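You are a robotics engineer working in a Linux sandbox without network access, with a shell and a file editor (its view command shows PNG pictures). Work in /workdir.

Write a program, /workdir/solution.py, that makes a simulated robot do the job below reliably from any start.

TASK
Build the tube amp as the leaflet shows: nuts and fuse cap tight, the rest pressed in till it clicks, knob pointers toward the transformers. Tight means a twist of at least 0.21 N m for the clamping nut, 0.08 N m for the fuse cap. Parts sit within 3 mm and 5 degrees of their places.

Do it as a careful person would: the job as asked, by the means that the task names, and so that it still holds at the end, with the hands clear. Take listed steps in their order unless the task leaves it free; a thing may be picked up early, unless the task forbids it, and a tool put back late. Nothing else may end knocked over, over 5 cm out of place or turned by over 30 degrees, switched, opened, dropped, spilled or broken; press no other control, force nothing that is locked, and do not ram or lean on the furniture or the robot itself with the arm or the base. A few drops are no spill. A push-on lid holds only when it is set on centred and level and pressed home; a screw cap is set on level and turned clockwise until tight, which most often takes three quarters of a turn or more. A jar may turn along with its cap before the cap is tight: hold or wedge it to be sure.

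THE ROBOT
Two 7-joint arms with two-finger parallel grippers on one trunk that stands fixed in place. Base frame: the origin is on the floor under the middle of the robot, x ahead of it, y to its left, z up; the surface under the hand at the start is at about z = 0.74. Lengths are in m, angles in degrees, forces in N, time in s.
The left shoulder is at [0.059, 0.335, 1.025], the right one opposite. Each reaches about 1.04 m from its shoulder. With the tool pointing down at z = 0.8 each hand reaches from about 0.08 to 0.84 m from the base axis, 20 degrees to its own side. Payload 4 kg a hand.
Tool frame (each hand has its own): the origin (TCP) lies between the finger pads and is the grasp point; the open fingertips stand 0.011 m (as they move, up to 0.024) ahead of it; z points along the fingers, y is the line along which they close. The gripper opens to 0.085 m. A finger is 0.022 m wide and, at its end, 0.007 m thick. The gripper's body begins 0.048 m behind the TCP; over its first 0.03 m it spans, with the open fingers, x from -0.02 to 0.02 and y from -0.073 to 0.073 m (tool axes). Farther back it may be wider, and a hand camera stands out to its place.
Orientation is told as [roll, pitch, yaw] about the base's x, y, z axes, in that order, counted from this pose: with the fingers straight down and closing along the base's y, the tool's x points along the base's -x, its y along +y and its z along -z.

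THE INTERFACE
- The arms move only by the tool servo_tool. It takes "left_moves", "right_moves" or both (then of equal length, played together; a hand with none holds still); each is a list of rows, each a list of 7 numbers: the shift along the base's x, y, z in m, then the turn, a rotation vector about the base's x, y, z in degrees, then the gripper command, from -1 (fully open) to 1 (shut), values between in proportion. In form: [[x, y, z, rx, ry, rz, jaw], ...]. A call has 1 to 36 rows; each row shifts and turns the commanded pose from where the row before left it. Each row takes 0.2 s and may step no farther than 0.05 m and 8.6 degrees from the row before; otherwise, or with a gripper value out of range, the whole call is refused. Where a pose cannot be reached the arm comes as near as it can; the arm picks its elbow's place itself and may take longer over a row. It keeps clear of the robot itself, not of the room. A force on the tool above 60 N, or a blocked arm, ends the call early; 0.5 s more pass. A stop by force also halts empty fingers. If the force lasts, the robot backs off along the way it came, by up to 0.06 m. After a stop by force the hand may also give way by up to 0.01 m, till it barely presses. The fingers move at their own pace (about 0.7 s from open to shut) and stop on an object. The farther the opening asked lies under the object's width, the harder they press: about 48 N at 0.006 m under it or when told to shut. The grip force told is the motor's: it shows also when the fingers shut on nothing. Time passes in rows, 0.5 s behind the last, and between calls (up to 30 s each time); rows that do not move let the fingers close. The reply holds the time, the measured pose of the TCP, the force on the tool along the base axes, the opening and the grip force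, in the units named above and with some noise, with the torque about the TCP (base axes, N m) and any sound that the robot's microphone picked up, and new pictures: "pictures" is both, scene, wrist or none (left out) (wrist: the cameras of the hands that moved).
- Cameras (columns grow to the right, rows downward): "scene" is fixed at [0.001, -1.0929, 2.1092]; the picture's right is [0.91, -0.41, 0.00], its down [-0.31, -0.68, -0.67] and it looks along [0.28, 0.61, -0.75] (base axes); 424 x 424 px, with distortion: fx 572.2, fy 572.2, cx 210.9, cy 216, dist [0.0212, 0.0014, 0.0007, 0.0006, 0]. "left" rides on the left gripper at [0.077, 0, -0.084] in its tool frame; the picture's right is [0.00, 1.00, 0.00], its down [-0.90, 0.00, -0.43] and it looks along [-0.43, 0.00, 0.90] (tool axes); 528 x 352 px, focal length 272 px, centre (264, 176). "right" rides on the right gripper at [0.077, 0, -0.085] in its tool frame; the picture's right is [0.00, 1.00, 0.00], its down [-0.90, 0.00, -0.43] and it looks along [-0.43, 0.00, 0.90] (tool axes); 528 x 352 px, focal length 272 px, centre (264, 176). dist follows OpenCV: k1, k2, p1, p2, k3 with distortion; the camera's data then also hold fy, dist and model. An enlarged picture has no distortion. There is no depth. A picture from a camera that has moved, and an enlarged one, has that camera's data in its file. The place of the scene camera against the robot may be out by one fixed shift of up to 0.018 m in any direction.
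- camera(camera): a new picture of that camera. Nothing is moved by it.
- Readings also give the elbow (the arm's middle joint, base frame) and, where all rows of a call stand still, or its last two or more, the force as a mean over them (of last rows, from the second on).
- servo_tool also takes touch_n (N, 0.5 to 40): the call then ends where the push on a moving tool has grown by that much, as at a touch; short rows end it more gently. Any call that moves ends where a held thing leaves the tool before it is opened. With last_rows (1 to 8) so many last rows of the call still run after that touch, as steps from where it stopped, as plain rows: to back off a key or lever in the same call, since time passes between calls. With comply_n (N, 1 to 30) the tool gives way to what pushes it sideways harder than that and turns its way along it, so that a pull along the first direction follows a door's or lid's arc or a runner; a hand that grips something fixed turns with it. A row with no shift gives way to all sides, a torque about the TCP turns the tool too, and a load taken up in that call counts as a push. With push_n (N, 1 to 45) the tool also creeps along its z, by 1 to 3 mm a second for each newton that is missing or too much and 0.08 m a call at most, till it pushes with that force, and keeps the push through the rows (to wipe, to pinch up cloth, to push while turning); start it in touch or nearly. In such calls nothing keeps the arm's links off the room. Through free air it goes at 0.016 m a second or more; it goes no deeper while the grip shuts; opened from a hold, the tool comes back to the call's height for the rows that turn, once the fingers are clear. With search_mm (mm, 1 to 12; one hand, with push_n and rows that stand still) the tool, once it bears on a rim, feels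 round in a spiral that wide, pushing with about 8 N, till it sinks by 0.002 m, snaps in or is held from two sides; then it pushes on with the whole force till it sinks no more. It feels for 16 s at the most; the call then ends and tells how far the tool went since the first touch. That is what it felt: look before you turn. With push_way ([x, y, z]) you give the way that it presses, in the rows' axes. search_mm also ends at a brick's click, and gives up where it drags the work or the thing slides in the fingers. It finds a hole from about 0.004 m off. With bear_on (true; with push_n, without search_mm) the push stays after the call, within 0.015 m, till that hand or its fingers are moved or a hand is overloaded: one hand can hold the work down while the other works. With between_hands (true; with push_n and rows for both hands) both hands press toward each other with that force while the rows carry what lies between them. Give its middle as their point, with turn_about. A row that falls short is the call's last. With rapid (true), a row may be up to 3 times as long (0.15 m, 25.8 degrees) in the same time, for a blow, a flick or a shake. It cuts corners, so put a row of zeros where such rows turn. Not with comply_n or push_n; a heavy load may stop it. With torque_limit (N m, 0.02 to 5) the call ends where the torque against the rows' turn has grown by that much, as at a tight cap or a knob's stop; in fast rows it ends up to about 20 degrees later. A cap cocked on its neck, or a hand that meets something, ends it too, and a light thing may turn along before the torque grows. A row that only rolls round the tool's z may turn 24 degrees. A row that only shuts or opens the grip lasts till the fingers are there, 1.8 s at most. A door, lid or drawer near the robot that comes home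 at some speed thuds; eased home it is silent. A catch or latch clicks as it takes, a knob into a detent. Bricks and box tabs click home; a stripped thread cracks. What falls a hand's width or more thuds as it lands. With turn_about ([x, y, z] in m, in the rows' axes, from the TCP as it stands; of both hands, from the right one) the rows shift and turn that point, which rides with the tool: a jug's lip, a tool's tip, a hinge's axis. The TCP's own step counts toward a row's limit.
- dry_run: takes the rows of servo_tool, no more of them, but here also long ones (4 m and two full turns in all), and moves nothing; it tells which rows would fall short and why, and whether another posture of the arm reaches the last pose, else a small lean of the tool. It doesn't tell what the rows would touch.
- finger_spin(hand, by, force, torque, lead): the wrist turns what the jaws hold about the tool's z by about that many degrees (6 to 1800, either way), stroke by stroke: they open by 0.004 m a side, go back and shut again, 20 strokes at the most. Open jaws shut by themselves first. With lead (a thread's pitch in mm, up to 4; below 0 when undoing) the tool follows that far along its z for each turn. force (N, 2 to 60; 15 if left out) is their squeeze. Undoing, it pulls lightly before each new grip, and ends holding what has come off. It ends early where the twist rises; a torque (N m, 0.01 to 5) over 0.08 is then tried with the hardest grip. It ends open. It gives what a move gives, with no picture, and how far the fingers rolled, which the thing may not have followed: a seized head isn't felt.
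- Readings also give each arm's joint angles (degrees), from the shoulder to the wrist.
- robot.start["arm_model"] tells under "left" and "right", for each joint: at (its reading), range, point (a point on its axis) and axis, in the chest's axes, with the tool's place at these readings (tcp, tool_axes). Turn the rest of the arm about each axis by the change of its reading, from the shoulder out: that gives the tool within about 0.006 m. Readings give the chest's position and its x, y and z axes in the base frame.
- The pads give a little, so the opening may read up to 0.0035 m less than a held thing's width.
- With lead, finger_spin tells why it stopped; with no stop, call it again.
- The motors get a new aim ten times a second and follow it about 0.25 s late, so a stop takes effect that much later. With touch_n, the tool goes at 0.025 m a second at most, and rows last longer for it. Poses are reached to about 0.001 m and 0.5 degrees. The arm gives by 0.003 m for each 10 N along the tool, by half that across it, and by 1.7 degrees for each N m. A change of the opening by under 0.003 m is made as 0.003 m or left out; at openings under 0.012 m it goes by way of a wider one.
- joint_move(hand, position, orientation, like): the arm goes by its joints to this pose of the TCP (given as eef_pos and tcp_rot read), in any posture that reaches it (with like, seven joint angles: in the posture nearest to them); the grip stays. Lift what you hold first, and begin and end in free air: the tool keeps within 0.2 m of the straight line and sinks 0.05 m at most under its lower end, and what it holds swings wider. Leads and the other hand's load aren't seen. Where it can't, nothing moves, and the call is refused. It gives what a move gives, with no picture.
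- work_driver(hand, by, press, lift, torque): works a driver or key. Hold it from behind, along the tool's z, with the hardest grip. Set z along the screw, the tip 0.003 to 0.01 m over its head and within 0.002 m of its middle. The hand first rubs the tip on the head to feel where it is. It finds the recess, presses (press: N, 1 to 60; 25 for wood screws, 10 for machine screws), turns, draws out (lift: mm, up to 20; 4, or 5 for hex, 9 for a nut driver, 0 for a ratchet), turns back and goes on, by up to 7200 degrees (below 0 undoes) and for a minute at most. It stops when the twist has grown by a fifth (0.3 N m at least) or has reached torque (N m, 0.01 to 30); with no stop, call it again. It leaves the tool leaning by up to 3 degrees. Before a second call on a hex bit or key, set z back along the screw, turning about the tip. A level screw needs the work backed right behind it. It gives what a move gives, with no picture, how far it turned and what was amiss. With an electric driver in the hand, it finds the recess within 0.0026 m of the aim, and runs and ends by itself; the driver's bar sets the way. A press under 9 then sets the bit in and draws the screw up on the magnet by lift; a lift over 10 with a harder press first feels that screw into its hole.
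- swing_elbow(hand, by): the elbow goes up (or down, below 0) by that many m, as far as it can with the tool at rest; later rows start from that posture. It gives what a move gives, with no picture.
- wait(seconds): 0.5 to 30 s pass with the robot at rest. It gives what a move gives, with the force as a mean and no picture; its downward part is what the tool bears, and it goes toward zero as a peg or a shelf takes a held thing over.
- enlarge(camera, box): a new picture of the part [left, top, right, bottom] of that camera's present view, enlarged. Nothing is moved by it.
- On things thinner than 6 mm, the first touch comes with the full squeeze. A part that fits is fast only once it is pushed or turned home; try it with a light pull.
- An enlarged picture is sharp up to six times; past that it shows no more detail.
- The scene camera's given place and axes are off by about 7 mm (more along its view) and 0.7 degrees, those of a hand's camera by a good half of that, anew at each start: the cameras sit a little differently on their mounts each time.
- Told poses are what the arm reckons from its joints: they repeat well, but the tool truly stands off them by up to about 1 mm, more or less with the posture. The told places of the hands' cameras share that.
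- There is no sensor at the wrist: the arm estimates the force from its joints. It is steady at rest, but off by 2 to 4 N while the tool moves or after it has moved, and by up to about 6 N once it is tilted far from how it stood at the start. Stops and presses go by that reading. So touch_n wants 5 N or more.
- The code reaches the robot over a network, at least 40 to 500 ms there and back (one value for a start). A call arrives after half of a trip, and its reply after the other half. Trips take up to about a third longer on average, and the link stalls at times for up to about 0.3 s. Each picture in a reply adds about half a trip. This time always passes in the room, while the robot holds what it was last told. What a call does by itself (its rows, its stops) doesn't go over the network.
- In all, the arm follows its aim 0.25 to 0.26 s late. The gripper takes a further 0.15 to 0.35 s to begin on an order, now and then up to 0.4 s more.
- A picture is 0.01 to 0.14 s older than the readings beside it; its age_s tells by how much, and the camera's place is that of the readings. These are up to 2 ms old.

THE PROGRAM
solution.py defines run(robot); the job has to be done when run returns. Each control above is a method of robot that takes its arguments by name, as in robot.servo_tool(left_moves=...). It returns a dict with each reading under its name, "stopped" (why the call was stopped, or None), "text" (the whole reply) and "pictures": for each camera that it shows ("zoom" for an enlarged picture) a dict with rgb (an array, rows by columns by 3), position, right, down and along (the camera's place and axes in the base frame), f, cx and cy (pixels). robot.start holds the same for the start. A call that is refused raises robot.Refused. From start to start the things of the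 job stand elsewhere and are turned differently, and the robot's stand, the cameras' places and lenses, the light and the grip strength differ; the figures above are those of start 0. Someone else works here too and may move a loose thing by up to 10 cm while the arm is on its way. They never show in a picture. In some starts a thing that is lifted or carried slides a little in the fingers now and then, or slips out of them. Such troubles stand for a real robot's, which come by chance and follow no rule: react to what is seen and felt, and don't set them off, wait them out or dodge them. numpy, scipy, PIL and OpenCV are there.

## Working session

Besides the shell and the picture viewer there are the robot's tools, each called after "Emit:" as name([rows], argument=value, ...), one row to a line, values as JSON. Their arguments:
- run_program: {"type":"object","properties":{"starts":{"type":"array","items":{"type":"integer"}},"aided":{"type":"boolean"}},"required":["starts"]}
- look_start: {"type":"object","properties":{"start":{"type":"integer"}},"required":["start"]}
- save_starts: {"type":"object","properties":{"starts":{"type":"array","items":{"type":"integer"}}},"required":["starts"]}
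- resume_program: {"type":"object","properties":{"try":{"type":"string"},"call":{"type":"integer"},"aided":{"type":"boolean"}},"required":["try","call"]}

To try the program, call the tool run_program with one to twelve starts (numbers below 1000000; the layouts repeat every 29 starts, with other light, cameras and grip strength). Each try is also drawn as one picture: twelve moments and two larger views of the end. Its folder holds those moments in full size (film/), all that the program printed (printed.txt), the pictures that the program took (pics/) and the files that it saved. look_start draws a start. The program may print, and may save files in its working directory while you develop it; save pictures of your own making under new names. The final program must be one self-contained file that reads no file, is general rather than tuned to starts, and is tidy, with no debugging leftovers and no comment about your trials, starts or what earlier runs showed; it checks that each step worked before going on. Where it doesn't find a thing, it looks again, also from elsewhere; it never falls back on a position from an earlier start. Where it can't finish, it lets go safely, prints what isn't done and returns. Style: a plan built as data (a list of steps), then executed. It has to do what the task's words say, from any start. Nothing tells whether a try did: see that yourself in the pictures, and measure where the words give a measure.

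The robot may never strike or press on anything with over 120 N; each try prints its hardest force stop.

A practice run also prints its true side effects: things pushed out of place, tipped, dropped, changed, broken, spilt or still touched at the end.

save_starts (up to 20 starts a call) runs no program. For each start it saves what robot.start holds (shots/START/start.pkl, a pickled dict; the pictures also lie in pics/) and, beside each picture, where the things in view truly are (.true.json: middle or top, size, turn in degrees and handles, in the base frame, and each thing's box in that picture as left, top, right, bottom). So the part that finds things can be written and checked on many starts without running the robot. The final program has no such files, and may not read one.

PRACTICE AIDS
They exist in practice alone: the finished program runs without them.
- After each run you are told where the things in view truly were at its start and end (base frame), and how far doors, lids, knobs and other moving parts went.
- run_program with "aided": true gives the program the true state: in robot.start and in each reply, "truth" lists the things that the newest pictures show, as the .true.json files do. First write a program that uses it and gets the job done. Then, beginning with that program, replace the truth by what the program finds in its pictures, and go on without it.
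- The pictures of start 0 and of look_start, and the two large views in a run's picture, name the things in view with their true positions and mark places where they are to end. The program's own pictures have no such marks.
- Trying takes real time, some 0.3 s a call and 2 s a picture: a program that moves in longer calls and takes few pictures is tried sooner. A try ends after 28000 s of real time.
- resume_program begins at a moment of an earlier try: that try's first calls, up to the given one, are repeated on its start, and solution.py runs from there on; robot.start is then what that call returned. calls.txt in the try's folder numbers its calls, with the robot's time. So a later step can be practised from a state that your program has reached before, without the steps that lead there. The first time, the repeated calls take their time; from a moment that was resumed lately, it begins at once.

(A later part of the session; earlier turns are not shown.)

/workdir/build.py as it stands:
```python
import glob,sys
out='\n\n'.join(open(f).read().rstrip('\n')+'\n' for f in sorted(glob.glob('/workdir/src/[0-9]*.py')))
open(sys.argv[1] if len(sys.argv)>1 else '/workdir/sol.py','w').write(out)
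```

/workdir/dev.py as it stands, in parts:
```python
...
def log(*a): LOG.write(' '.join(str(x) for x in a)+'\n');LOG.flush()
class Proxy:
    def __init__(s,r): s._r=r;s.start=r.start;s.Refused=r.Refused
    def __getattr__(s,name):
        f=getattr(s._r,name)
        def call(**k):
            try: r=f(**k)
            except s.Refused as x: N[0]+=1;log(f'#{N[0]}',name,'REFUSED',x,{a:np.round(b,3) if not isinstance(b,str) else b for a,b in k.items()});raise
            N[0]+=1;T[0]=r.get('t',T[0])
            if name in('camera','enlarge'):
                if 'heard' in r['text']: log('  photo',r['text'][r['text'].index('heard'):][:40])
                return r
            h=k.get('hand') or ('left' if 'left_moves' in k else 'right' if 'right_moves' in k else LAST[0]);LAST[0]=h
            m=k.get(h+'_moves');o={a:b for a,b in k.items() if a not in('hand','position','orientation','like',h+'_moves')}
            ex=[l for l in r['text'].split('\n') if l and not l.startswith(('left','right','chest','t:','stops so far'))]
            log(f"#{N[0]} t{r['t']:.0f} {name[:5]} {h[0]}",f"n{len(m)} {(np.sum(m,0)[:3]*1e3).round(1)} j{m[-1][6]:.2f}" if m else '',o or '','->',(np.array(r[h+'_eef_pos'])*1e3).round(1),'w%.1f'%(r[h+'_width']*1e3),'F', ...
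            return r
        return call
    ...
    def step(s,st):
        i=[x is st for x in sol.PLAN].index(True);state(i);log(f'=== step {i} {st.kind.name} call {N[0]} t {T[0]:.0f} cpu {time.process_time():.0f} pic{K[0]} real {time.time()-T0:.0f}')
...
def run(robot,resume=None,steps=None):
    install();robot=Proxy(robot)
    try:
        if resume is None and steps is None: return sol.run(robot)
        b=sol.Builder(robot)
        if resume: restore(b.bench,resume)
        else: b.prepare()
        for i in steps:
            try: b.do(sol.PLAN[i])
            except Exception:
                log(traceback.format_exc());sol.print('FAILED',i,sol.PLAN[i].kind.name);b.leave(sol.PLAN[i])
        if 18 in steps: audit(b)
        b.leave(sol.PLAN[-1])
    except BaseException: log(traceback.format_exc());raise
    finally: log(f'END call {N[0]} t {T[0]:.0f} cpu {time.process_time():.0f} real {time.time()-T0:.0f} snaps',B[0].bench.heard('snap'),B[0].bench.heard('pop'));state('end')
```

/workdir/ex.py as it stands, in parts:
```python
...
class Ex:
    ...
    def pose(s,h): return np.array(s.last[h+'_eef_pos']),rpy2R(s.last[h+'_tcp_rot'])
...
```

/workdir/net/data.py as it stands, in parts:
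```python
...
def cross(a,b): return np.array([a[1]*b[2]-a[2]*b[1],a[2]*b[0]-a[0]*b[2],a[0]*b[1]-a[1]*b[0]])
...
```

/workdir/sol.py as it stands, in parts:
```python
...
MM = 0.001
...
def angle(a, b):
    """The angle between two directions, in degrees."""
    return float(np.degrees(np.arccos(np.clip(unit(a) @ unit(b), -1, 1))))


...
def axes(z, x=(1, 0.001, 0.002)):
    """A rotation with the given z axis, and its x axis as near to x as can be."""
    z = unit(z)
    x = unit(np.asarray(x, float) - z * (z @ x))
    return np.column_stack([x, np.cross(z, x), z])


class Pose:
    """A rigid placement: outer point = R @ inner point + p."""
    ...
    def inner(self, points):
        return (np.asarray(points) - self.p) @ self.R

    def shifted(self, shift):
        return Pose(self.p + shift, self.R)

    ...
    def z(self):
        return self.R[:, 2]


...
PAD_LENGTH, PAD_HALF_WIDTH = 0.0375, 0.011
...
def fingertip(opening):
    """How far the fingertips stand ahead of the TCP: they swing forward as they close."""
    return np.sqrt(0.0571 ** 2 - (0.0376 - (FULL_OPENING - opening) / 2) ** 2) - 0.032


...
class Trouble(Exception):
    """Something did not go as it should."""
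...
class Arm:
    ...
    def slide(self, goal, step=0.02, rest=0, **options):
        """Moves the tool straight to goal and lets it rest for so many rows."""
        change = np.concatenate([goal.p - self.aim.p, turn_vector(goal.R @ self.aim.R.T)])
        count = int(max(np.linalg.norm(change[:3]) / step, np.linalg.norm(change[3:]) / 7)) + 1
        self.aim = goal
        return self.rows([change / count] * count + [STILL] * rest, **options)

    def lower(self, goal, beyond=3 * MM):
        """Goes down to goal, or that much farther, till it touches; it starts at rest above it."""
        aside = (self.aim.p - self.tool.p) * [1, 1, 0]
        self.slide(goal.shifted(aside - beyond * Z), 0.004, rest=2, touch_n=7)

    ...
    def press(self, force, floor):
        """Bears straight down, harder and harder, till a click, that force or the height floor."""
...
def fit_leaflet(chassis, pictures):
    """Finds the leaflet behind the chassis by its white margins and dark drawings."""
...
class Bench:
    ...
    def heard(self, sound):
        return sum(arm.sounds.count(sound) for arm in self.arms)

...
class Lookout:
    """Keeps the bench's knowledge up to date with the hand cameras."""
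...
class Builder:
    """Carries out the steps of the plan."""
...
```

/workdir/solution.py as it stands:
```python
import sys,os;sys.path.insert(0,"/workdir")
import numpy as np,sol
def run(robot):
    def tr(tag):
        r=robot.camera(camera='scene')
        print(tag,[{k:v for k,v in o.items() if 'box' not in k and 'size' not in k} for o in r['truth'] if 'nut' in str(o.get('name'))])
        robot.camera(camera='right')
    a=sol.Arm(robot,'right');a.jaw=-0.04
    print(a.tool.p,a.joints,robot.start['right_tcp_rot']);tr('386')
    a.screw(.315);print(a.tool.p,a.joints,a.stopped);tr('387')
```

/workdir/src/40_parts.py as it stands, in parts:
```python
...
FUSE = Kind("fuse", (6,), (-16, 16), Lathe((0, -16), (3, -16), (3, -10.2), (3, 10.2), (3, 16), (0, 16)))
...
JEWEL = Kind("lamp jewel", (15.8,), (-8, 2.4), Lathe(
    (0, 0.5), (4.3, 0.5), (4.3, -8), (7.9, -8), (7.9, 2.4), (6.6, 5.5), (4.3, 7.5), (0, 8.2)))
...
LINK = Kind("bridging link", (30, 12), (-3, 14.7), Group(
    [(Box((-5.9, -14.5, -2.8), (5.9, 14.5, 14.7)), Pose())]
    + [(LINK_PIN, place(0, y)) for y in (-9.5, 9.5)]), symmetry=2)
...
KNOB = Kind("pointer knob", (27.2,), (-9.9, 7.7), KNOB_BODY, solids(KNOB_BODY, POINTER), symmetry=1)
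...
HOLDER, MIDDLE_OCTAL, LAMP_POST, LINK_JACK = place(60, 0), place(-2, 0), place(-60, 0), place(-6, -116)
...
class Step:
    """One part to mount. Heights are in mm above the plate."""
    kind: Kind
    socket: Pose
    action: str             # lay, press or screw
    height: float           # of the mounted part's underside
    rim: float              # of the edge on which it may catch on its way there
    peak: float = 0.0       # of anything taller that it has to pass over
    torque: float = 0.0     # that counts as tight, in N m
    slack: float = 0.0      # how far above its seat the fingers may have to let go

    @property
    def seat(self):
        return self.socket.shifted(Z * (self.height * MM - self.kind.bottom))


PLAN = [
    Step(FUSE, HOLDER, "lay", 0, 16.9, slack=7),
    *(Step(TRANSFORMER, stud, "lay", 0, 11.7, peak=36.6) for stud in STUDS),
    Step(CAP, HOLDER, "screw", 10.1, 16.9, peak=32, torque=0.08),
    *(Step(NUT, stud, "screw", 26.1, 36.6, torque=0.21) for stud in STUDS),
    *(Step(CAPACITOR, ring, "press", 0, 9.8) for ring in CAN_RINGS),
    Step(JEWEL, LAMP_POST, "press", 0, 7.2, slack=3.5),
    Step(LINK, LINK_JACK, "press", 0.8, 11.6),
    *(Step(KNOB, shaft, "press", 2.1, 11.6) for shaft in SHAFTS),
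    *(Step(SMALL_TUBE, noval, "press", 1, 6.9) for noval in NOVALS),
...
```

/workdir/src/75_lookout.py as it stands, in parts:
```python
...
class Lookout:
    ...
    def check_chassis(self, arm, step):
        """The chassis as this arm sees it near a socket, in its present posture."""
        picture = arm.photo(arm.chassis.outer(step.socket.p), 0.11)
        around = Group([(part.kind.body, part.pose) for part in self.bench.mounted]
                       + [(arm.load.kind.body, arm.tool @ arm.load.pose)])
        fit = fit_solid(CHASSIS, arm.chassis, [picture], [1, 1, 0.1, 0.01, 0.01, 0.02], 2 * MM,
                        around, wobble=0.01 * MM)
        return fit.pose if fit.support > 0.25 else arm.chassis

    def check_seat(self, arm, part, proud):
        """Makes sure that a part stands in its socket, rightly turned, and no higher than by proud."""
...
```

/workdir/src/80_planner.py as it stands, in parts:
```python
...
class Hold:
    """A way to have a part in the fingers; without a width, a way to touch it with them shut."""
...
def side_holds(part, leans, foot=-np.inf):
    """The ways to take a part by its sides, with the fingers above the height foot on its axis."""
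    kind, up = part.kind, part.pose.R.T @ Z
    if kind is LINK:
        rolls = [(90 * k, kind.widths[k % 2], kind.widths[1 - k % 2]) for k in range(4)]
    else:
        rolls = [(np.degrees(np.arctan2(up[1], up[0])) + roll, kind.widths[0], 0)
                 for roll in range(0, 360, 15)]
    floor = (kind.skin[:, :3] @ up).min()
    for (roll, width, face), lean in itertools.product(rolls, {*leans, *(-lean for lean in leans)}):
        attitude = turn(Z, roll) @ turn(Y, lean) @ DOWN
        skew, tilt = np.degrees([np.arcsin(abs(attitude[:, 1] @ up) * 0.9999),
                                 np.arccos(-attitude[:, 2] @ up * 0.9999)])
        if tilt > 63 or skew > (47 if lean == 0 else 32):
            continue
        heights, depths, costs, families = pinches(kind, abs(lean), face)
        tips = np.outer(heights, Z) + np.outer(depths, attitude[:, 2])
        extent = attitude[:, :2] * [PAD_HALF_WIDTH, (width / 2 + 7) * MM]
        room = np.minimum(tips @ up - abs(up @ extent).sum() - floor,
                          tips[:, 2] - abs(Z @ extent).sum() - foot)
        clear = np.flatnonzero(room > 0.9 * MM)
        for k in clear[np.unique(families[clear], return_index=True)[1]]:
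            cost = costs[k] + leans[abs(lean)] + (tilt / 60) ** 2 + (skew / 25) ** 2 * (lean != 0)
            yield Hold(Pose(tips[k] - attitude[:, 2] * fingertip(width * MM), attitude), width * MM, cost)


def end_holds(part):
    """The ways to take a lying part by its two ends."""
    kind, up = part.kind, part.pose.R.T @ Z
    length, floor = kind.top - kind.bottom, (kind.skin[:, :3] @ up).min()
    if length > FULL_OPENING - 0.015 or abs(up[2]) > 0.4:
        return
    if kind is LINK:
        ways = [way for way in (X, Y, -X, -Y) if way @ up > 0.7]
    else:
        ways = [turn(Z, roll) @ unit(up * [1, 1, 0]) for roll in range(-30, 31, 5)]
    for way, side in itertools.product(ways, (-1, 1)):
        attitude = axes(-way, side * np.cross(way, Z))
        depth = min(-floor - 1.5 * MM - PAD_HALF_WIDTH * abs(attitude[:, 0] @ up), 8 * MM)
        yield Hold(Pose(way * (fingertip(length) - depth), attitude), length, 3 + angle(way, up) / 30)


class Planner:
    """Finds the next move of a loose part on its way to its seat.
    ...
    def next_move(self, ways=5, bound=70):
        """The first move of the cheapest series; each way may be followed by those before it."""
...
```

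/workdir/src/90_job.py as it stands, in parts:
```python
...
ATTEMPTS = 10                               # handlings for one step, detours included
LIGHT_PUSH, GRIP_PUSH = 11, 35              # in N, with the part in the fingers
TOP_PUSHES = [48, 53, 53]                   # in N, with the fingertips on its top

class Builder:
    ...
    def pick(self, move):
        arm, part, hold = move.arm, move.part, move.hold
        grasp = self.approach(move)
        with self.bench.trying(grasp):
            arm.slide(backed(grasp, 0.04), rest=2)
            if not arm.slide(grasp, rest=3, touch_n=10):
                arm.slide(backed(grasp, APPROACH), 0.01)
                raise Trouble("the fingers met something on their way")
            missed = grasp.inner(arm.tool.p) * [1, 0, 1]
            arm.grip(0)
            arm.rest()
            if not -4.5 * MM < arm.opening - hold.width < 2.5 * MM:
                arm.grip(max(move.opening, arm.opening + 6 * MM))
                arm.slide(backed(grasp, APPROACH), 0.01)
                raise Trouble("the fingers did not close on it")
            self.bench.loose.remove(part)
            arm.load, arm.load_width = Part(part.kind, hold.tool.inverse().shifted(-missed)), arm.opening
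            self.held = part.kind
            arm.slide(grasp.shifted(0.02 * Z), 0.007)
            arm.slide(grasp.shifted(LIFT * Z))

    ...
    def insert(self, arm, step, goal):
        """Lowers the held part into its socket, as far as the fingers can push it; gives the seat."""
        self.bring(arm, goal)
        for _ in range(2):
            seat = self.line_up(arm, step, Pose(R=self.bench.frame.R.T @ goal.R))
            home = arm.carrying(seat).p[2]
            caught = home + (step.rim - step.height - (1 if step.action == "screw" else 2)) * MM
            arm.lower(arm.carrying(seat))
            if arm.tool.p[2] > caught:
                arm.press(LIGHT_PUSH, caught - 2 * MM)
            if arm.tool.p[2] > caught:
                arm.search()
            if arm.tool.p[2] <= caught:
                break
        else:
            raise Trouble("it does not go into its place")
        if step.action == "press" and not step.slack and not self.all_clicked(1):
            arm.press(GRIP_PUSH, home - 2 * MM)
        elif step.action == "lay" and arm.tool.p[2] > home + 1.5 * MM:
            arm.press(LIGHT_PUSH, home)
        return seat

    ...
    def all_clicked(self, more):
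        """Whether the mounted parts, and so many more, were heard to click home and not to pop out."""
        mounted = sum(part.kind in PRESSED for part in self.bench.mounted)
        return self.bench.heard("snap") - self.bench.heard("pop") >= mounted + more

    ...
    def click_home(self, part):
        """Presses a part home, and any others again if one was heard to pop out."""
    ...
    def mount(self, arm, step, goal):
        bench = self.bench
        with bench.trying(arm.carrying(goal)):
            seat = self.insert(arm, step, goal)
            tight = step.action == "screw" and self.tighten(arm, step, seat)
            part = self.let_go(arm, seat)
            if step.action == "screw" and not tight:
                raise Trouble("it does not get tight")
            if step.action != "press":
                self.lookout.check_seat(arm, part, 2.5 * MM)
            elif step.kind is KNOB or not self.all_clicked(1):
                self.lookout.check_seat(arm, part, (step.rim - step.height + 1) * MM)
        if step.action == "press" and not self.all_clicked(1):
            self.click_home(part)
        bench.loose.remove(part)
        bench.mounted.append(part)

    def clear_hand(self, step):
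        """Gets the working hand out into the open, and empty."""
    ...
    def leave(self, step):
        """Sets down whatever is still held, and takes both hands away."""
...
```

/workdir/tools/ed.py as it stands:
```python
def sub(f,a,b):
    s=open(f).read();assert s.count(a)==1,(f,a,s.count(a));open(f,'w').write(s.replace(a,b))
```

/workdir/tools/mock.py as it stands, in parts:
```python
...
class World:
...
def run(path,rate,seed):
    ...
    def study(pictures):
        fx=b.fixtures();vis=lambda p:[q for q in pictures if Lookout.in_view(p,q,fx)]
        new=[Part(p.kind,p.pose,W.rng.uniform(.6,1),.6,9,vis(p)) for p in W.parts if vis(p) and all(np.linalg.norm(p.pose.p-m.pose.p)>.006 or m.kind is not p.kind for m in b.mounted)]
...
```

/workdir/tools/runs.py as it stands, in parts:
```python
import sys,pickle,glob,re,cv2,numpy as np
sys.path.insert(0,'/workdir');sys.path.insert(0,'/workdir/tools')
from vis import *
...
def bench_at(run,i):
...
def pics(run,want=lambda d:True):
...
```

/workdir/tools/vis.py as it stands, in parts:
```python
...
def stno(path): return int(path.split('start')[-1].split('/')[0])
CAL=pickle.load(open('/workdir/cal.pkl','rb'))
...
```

View /tmp/a.png

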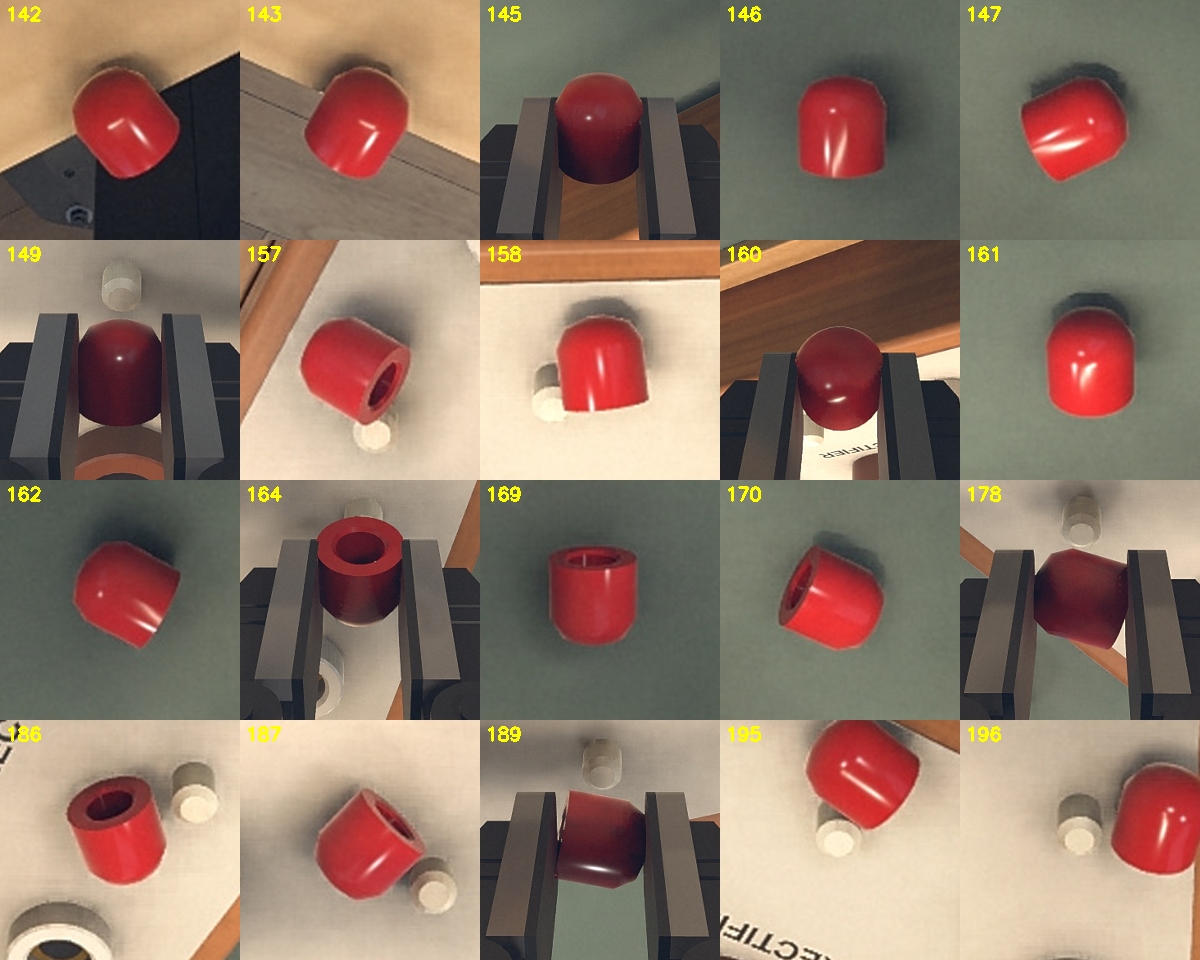

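```bash
cd /workdir && cat > /tmp/e.py <<'E'
import sys;sys.path.insert(0,'/workdir/tools')
from ed import sub
sub('src/40_parts.py','''    slack: float = 0.0      # how far above its seat the fingers may have to let go
''','''    slack: float = 0.0      # how far above its seat the fingers may have to let go
    push: float = 35.0      # in N, while it is in the fingers: a knob would turn if it slid in them
''')
sub('src/40_parts.py','Step(JEWEL, LAMP_POST, "press", 0, 7.2, slack=3.5)','Step(JEWEL, LAMP_POST, "press", 0, 7.2, slack=3.5, push=0)')
sub('src/40_parts.py','Step(KNOB, shaft, "press", 2.1, 11.6)','Step(KNOB, shaft, "press", 2.1, 11.6, push=12)')
sub('src/90_job.py','''LIGHT_PUSH, GRIP_PUSH = 11, 35              # in N, with the part in the fingers
TOP_PUSHES = [48, 53, 53]                   # in N, with the fingertips on its top''','''LIGHT_PUSH = 11                             # in N, to ease a part over a rim
TOP_PUSHES = [48, 53, 53]                   # in N, with the fingertips on a part's top''')
sub('src/90_job.py','''        if step.action == "press" and not step.slack and not self.all_clicked(1):
            arm.press(GRIP_PUSH, home - 2 * MM)''','''        if step.action == "press" and step.push and not self.all_clicked(1):
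            arm.press(step.push, home - 2 * MM)''')
sub('src/90_job.py','''            if step.action != "press":
                self.lookout.check_seat(arm, part, 2.5 * MM)
            elif step.kind is KNOB or not self.all_clicked(1):
                self.lookout.check_seat(arm, part, (step.rim - step.height + 1) * MM)
        if step.action == "press" and not self.all_clicked(1):
            self.click_home(part)
''','''            if step.action == "press" and not self.all_clicked(1):
                self.lookout.check_seat(arm, part, (step.rim - step.height + 1) * MM)
                self.click_home(part)
            if step.action != "press" or step.kind is KNOB:
                self.lookout.check_seat(bench.active, part, 2.5 * MM)
''')
sub('src/90_job.py','''            missed = grasp.inner(arm.tool.p) * [1, 0, 1]
''','''            if part.kind is FUSE and abs(part.pose.z[2]) < 0.2:     # so thin that the fingers must touch down
                arm.lower(grasp)
                arm.slide(arm.aim.shifted(1 * MM * Z), rest=2)
            missed = grasp.inner(arm.tool.p) * [1, 0, 1]
''')
sub('src/80_planner.py','''    for way, side in itertools.product(ways, (-1, 1)):
        attitude = axes(-way, side * np.cross(way, Z))
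        depth = min(-floor - 1.5 * MM - PAD_HALF_WIDTH * abs(attitude[:, 0] @ up), 8 * MM)
        yield Hold(Pose(way * (fingertip(length) - depth), attitude), length, 3 + angle(way, up) / 30)''','''    for way, side, spare in itertools.product(ways, (-1, 1), (0, 1.2)):
        attitude = axes(-way, side * np.cross(way, Z))
        depth = min(-floor - 1.5 * MM - PAD_HALF_WIDTH * abs(attitude[:, 0] @ up), 8 * MM) - spare * MM
        yield Hold(Pose(way * (fingertip(length) - depth), attitude), length, 3 + spare + angle(way, up) / 30)''')
sub('src/75_lookout.py','''        return fit.pose if fit.support > 0.25 else arm.chassis''','''        if fit.support < 0.25:
            raise Trouble("its socket cannot be made out")
        return fit.pose''')
sub('dev.py','''            try: r=f(**k)
''','''            if time.time()-T0>LIMIT[0]: log('REAL TIME LIMIT');raise OutOfTime()
            try: r=f(**k)
''')
sub('dev.py','class Proxy:','LIMIT=[8000]\nclass OutOfTime(BaseException): pass\nclass Proxy:')
sub('dev.py',"b.leave(sol.PLAN[i])\n","b.leave(sol.PLAN[i]);return\n")
sub('dev.py',"    except BaseException: log","    except OutOfTime: builtins.print('FAILED: real time limit')\n    except BaseException: log")
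E
python3 /tmp/e.py && python3 build.py && cat > /tmp/t.py <<'E'
import sys;sys.path.insert(0,'/workdir/tools')
from runs import *
P=pics('017_start35',lambda d:d['i']==210)[0]
b=bench_at('017_start35',9);b.loose=P.loose
p=[p for p in b.loose if p.kind is LINK][0]
m=Planner(b,p,PLAN[9]).next_move();print(m and (m.cost,m.final,m.hold.width,b.frame.inner(m.goal.p)))
E
OMP_NUM_THREADS=1 python3 /tmp/t.py; awk '/test drop/,0' runs/017_start4/log.txt | grep -B12 -A3 -E "did not close|passed its limit at 60|left the tool" | cut -c1-200 | head -90
```

```text
(np.float64(27.519341254873687), False, np.float64(0.027899999999999998), array([-0.14, -0.17, -0.04]))
#184 t277 joint l   -> [431.2 225.4 896.8] w0.0 F [-1.  0.  0.] q [ 13  23 -22 114  35  51  63]  
#185 t278 wait l  {'seconds': 0.5} -> [431.3 225.5 896.7] w0.0 F [-1.  0.  0.]  
  inspect pic73 fuse [-20.5 221.4 -45.4] tilt 87 az -138 sup 0.57 sure 0.0 n2
  move fuse left lean 60 cost 20.4 seat open 18 goal [60. -0. 16.] up 1 cpu 20
#187 t289 joint l   -> [400.8 243.3 852.4] w0.0 F [-0.  0.  1.] q [ 19  24 -23 133  66  40  43]  
#188 t290 servo l n1 [0. 0. 0.] j0.58  -> [400.7 243.3 852.4] w18.0 F [-0.  0.  1.]  
#190 t292 servo l n4 [ 13.4  10.9 -35.9] j0.58  -> [413.8 254.3 816. ] w18.0 F [0. 0. 2.]  
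#191 t295 servo l n5 [ 14.8  11.7 -35.3] j0.58 {'touch_n': 10} -> [428.  265.8 781.4] w18.0 F [-2.  0.  2.]  
#192 t296 servo l n1 [0. 0. 0.] j1.00  -> [429.6 265.3 783.9] w0.0 F [2. 1. 7.]  
#193 t297 wait l  {'seconds': 0.5} -> [429.4 265.3 783.9] w0.0 F [1. 1. 7.]  
#194 t299 servo l n1 [0. 0. 0.] j0.58  -> [429.3 265.3 783. ] w18.0 F [-1.  1.  1.]  
#195 t301 servo l n8 [-29.5 -23.5  70.5] j0.58  -> [399.2 242.9 852.5] w18.0 F [-1. -2.  2.]  
The fuse: the fingers did not close on it.
#196 t303 joint l   -> [426.1 247.2 887.6] w18.0 F [-3.  1.  1.] q [  9  23 -24 117  38  49  61]  
#197 t304 wait l  {'seconds': 0.5} -> [425.9 247.3 887.4] w18.0 F [-3.  0.  1.]  
#199 t308 joint l   -> [434.2 280.9 891.2] w18.0 F [ 0. -1.  1.] q [  6  21  -2 113   1  46  21]  
#200 t309 wait l  {'seconds': 0.5} -> [434.2 280.9 891. ] w18.0 F [ 0. -1.  1.]  
  inspect pic76 fuse [-20.9 222.4 -45. ] tilt 89 az -142 sup 0.57 sure 0.0 n2
  move fuse right lean 45 cost 20.3 seat open 18 goal [60. -0. 16.] up 1 cpu 29
#202 t324 joint l   -> [ 471.8  330.1 1572.9] w18.0 F [-1.  1. -0.] q [  0 -15   0  60   0  60  22]  
#203 t327 joint r   -> [ 655.6  -89.2 1213.7] w85.2 F [-2.  0.  1.] q [  33   16   -6   82   52   46 -111]  
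#204 t330 joint r   -> [376.3 231.8 836.4] w85.2 F [-1.  0.  1.] q [  63   46  -14  104  104   34 -129]  
#205 t332 servo r n1 [0. 0. 0.] j0.58  -> [376.6 231.5 836.2] w18.4 F [-1. -0.  1.]  
#207 t334 servo r n5 [ 24.5  16.6 -27. ] j0.58  -> [401.9 247.6 809.8] w18.4 F [-2. -0.  2.]  
#208 t337 servo r n6 [ 21.9  15.8 -29.5] j0.58 {'touch_n': 10} -> [423.3 264.1 780. ] w18.4 F [-2. -2.  2.]  
#209 t338 servo r n1 [0. 0. 0.] j1.00  -> [423.2 264.5 782.8] w0.0 F [-2.  0.  0.]  ['stopped in row 1 (right hand): the force on the tool passed its limit at 60 N (the readings are from after the sto
The fuse: stopped in row 1 (right hand): the force on the tool passed its limit at 60 N (the readings are from after the stop); the commanded pose is now the measured one.
#210 t340 servo r n7 [ 0.  0. 70.] j1.00  -> [423.8 264.5 852.7] w0.0 F [-1. -0.  0.]  
#211 t343 joint r   -> [ 673.7  -90.  1257.8] w0.0 F [-3. -0.  1.] q [  26   16  -11   75   44   46 -107]  
#212 t346 joint r   -> [ 471.7 -330.8 1573.5] w0.0 F [-2.  1.  1.] q [   1  -15    1   60    0   60 -106]  
--
#232 t386 wait l  {'seconds': 0.5} -> [429.8 331.4 886.4] w0.0 F [ 1. -0. -0.]  
  inspect pic82 fuse [-34.1 242.3 -46.2] tilt 89 az 117 sup 0.56 sure 0.0 n2
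#234 t390 joint l   -> [429.8 331.4 886.3] w0.0 F [ 1. -0. -0.] q [-30  25 -20 113 -12  48 -70]  
#235 t391 wait l  {'seconds': 0.5} -> [429.8 331.4 886.3] w0.0 F [ 1. -0. -0.]  
#237 t394 joint l   -> [420.7 297.9 890. ] w0.0 F [0. 2. 1.] q [-27  26 -43 114  23  49 -29]  
#238 t395 wait l  {'seconds': 0.5} -> [420.6 298.  889.9] w0.0 F [0. 2. 1.]  
  inspect pic84 fuse [-34.1 242.7 -45.6] tilt 88 az 116 sup 0.57 sure 0.0 n2
  move fuse left lean 60 cost 20.5 seat open 18 goal [60. -0. 16.] up 1 cpu 48
#240 t406 joint l   -> [407.7 348.5 851. ] w0.0 F [ 0.  1. -3.] q [-45  28 -22 126 -34  33 -58]  
#241 t407 servo l n1 [0. 0. 0.] j0.58  -> [407.7 348.4 850.9] w18.0 F [ 0.  0. -3.]  
#243 t409 servo l n4 [  7.  -17.1 -35.1] j0.58  -> [414.3 332.1 815.8] w18.0 F [ 1.  1. -1.]  
#244 t412 servo l n6 [  7.7 -17.7 -35. ] j0.58 {'touch_n': 10} -> [421.9 313.7 780.8] w18.0 F [-1.  2. -0.]  
#245 t413 servo l n1 [0. 0. 0.] j1.00  -> [423.1 314.  780.9] w0.0 F [ 0.  1. -2.]  ['stopped in row 1 (left hand): the held thing left the tool; the commanded pose is now the measured one']
The fuse: stopped in row 1 (left hand): the held thing left the tool; the commanded pose is now the measured one.
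#246 t415 servo l n7 [ 0.  0. 70.] j1.00  -> [422.6 314.1 850.6] w0.0 F [ 1.  2. -0.]  
#247 t417 joint l   -> [429.2 331.7 887.1] w0.0 F [-0. -0. -1.] q [-30  25 -20 113 -13  48 -70]  
#248 t418 wait l  {'seconds': 0.5} -> [429.2 331.5 886.8] w0.0 F [-0. -0. -1.]  
#250 t421 joint l   -> [420.1 298.6 891.4] w0.0 F [0. 2. 1.] q [-28  26 -43 114  23  49 -28]  
#251 t423 wait l  {'seconds': 0.5} -> [420.1 298.6 891.3] w0.0 F [0. 2. 1.]  
  inspect pic87 fuse [-37.6 236.4 -45.9] tilt 88 az 71 sup 0.56 sure 0.0 n2
  move fuse left lean 75 cost 35.9 stage open 18 goal [-70. 200. -45.] up 0 cpu 58
#253 t435 joint l   -> [435.9 319.3 858.6] w0.0 F [0. 1. 0.] q [-21  30 -18 110  -4  48 -61]  
#254 t436 servo l n1 [0. 0. 0.] j0.58  -> [436.  319.2 858.7] w18.0 F [ 0.  1. -0.]  
#256 t438 servo l n4 [ -3.5  -8.7 -38.7] j0.58  -> [432.5 310.4 819.4] w18.0 F [ 1.  0. -0.]  
#257 t441 servo l n5 [ -3.3  -8.4 -39. ] j0.58 {'touch_n': 10} -> [429.8 302.4 780.5] w18.0 F [-1.  0.  1.]  
#258 t442 servo l n1 [0. 0. 0.] j1.00  -> [430.9 302.8 783.1] w0.0 F [0. 1. 1.]  ['stopped in row 1 (left hand): the held thing left the tool; the commanded pose is now the measured one']
The fuse: stopped in row 1 (left hand): the held thing left the tool; the commanded pose is now the measured one.
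#259 t444 servo l n7 [ 0.  0. 70.] j1.00  -> [431.  303.  853.3] w0.0 F [ 1.  1. -2.]  
#260 t446 joint l   -> [442.1 321.2 887. ] w0.0 F [ 1. -0. -0.] q [-24  31 -20 103  -5  58 -52]  
#261 t447 wait l  {'seconds': 0.5} -> [442.2 321.  887. ] w0.0 F [ 1. -0. -0.]  
```

```bash
cd /workdir && python3 - <<'E'
import sys;sys.path.insert(0,'/workdir/tools')
from ed import sub
sub('src/80_planner.py','skew > (47 if lean == 0 else 32)','skew > (47 if lean == 0 else 8 if kind is FUSE else 32)')
E
python3 build.py; for d in runs/017_* runs/010_*; do echo $d $(stat -c %y $d/solution.py | cut -c12-19) $(ls -tr $d/pics | head -1 | xargs -I{} stat -c %y $d/pics/{} | cut -c12-19) $(stat -c %y $d/film.png | cut -c12-19) $(tail -1 $d/log.txt 2>/dev/null); done; cd tools; export OMP_NUM_THREADS=1 OPENBLAS_NUM_THREADS=1; /usr/bin/time -v python3 mock.py 6 2>&1 | grep -E "^6|Maximum res|Error|line"; free -m; df -h /workdir | tail -1; du -sh /workdir/runs
```

```text
runs/017_start32 23:09:38 00:00:00 00:00:00 END call 836 t 2031 cpu 66 real 5246 snaps 13 0
runs/017_start35 23:09:05 00:00:00 00:00:00 END call 1242 t 2716 cpu 175 real 7346 snaps 12 0
runs/017_start39 23:09:05 00:00:00 #5042 t9089 servo l n5 [-1.9 1.6 -7.8] j1.00 -> [463.4 4.4 887.5] w0.0 F [-2. 3. 14.]
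runs/017_start4 23:09:07 00:00:00 00:00:00 END call 272 t 466 cpu 63 real 895 snaps 0 0
runs/017_start43 23:09:38 00:00:00 00:00:00 END call 836 t 1850 cpu 44 real 5269 snaps 13 0
runs/017_start45 23:09:37 00:00:00 00:00:00 END call 881 t 1919 cpu 98 real 5004 snaps 13 0
runs/017_start49 23:09:06 00:00:00 00:00:00 END call 995 t 2117 cpu 135 real 5291 snaps 13 0
runs/010_start18 12:52:49 00:00:00
runs/010_start19 12:52:03 00:00:00
runs/010_start20 12:52:48 00:00:00
runs/010_start21 12:52:02 00:00:00
runs/010_start22 12:52:24 00:00:00
runs/010_start23 12:52:22 00:00:00
runs/010_start24 12:52:25 00:00:00
runs/010_start25 12:52:02 00:00:00
runs/010_start26 12:52:24 00:00:00
runs/010_start27 12:52:48 00:00:00
runs/010_start28 12:52:03 00:00:00
runs/010_start30 12:52:47 00:00:00
bash: line 228: /usr/bin/time: No such file or directory
               total        used        free      shared  buff/cache   available
Mem:            3984         346        3409          13         459        3638
Swap:              0           0           0
/dev/vda        252G  2.6G   79G   4% /
1004M	/workdir/runsls: cannot access 'runs/017_start39/pics': No such file or directory
ls: cannot access 'runs/010_start18/pics': No such file or directory
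ls: cannot access 'runs/010_start19/pics': No such file or directory
ls: cannot access 'runs/010_start20/pics': No such file or directory
ls: cannot access 'runs/010_start21/pics': No such file or directory
ls: cannot access 'runs/010_start22/pics': No such file or directory
ls: cannot access 'runs/010_start23/pics': No such file or directory
ls: cannot access 'runs/010_start24/pics': No such file or directory
ls: cannot access 'runs/010_start25/pics': No such file or directory
ls: cannot access 'runs/010_start26/pics': No such file or directory
ls: cannot access 'runs/010_start27/pics': No such file or directory
ls: cannot access 'runs/010_start28/pics': No such file or directory
ls: cannot access 'runs/010_start30/pics': No such file or directory
```

```bash
cd /workdir/tools; export OMP_NUM_THREADS=1 OPENBLAS_NUM_THREADS=1; cat > /tmp/m.py <<'E'
import sys,resource;sys.path.insert(0,'/workdir/tools')
r=lambda:resource.getrusage(0).ru_maxrss//1024
from runs import *
print('import',r())
P=pics('017_start35',lambda d:d['by']=='survey' and d['i']<90);print(len(P),r())
b=bench_at('017_start35',0);lo=Lookout(b);b.loose=[];lo.study(P);print('study',r(),len(b.loose))
Q=pics('017_start35',lambda d:d['by']=='find_leaflet');fit_leaflet(b.frame,Q);print('leaflet',r())
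import mock
mock.run([p for p in CAL if stno(p)==6][0],0,0);print(r())
E
python3 /tmp/m.py
```

```text
import 104
44 129
study 158 19
leaflet 183
6 107s t1572 n527 p204 0:fuse l15F13 [70s] | 4:nut l90L20 l60S12 l0F2 [3s] | 6:capacitor r60F9 {it does not click.} r15F3 [1s]
229
```

```bash
cd /workdir/tools; export OMP_NUM_THREADS=1 OPENBLAS_NUM_THREADS=1; cat > /tmp/m.py <<'E'
import sys;sys.path.insert(0,'/workdir/tools')
import mock,sol
from mock import *
pt=Builder.press_top
def f(s,part,pushes):
    n=s.bench.arms[0].robot.n;pt(s,part,pushes);print('press_top',part.kind.name,s.bench.arms[0].robot.n-n,s.bench.heard('snap'))
Builder.press_top=f
mock.run([p for p in CAL if stno(p)==6][0],0,0)
E
python3 /tmp/m.py
```

```text
press_top can capacitor 0 0
press_top can capacitor 7 2
press_top lamp jewel 5 3
press_top bridging link 5 4
press_top pointer knob 5 5
press_top pointer knob 5 6
press_top small tube 5 7
press_top small tube 5 8
press_top power tube 6 12
press_top rectifier tube 5 13
6 103s t1572 n527 p204 0:fuse l15F13 [67s] | 4:nut l90L20 l60S12 l0F2 [3s] | 6:capacitor r60F9 {it does not click.} r15F3 [1s]
```

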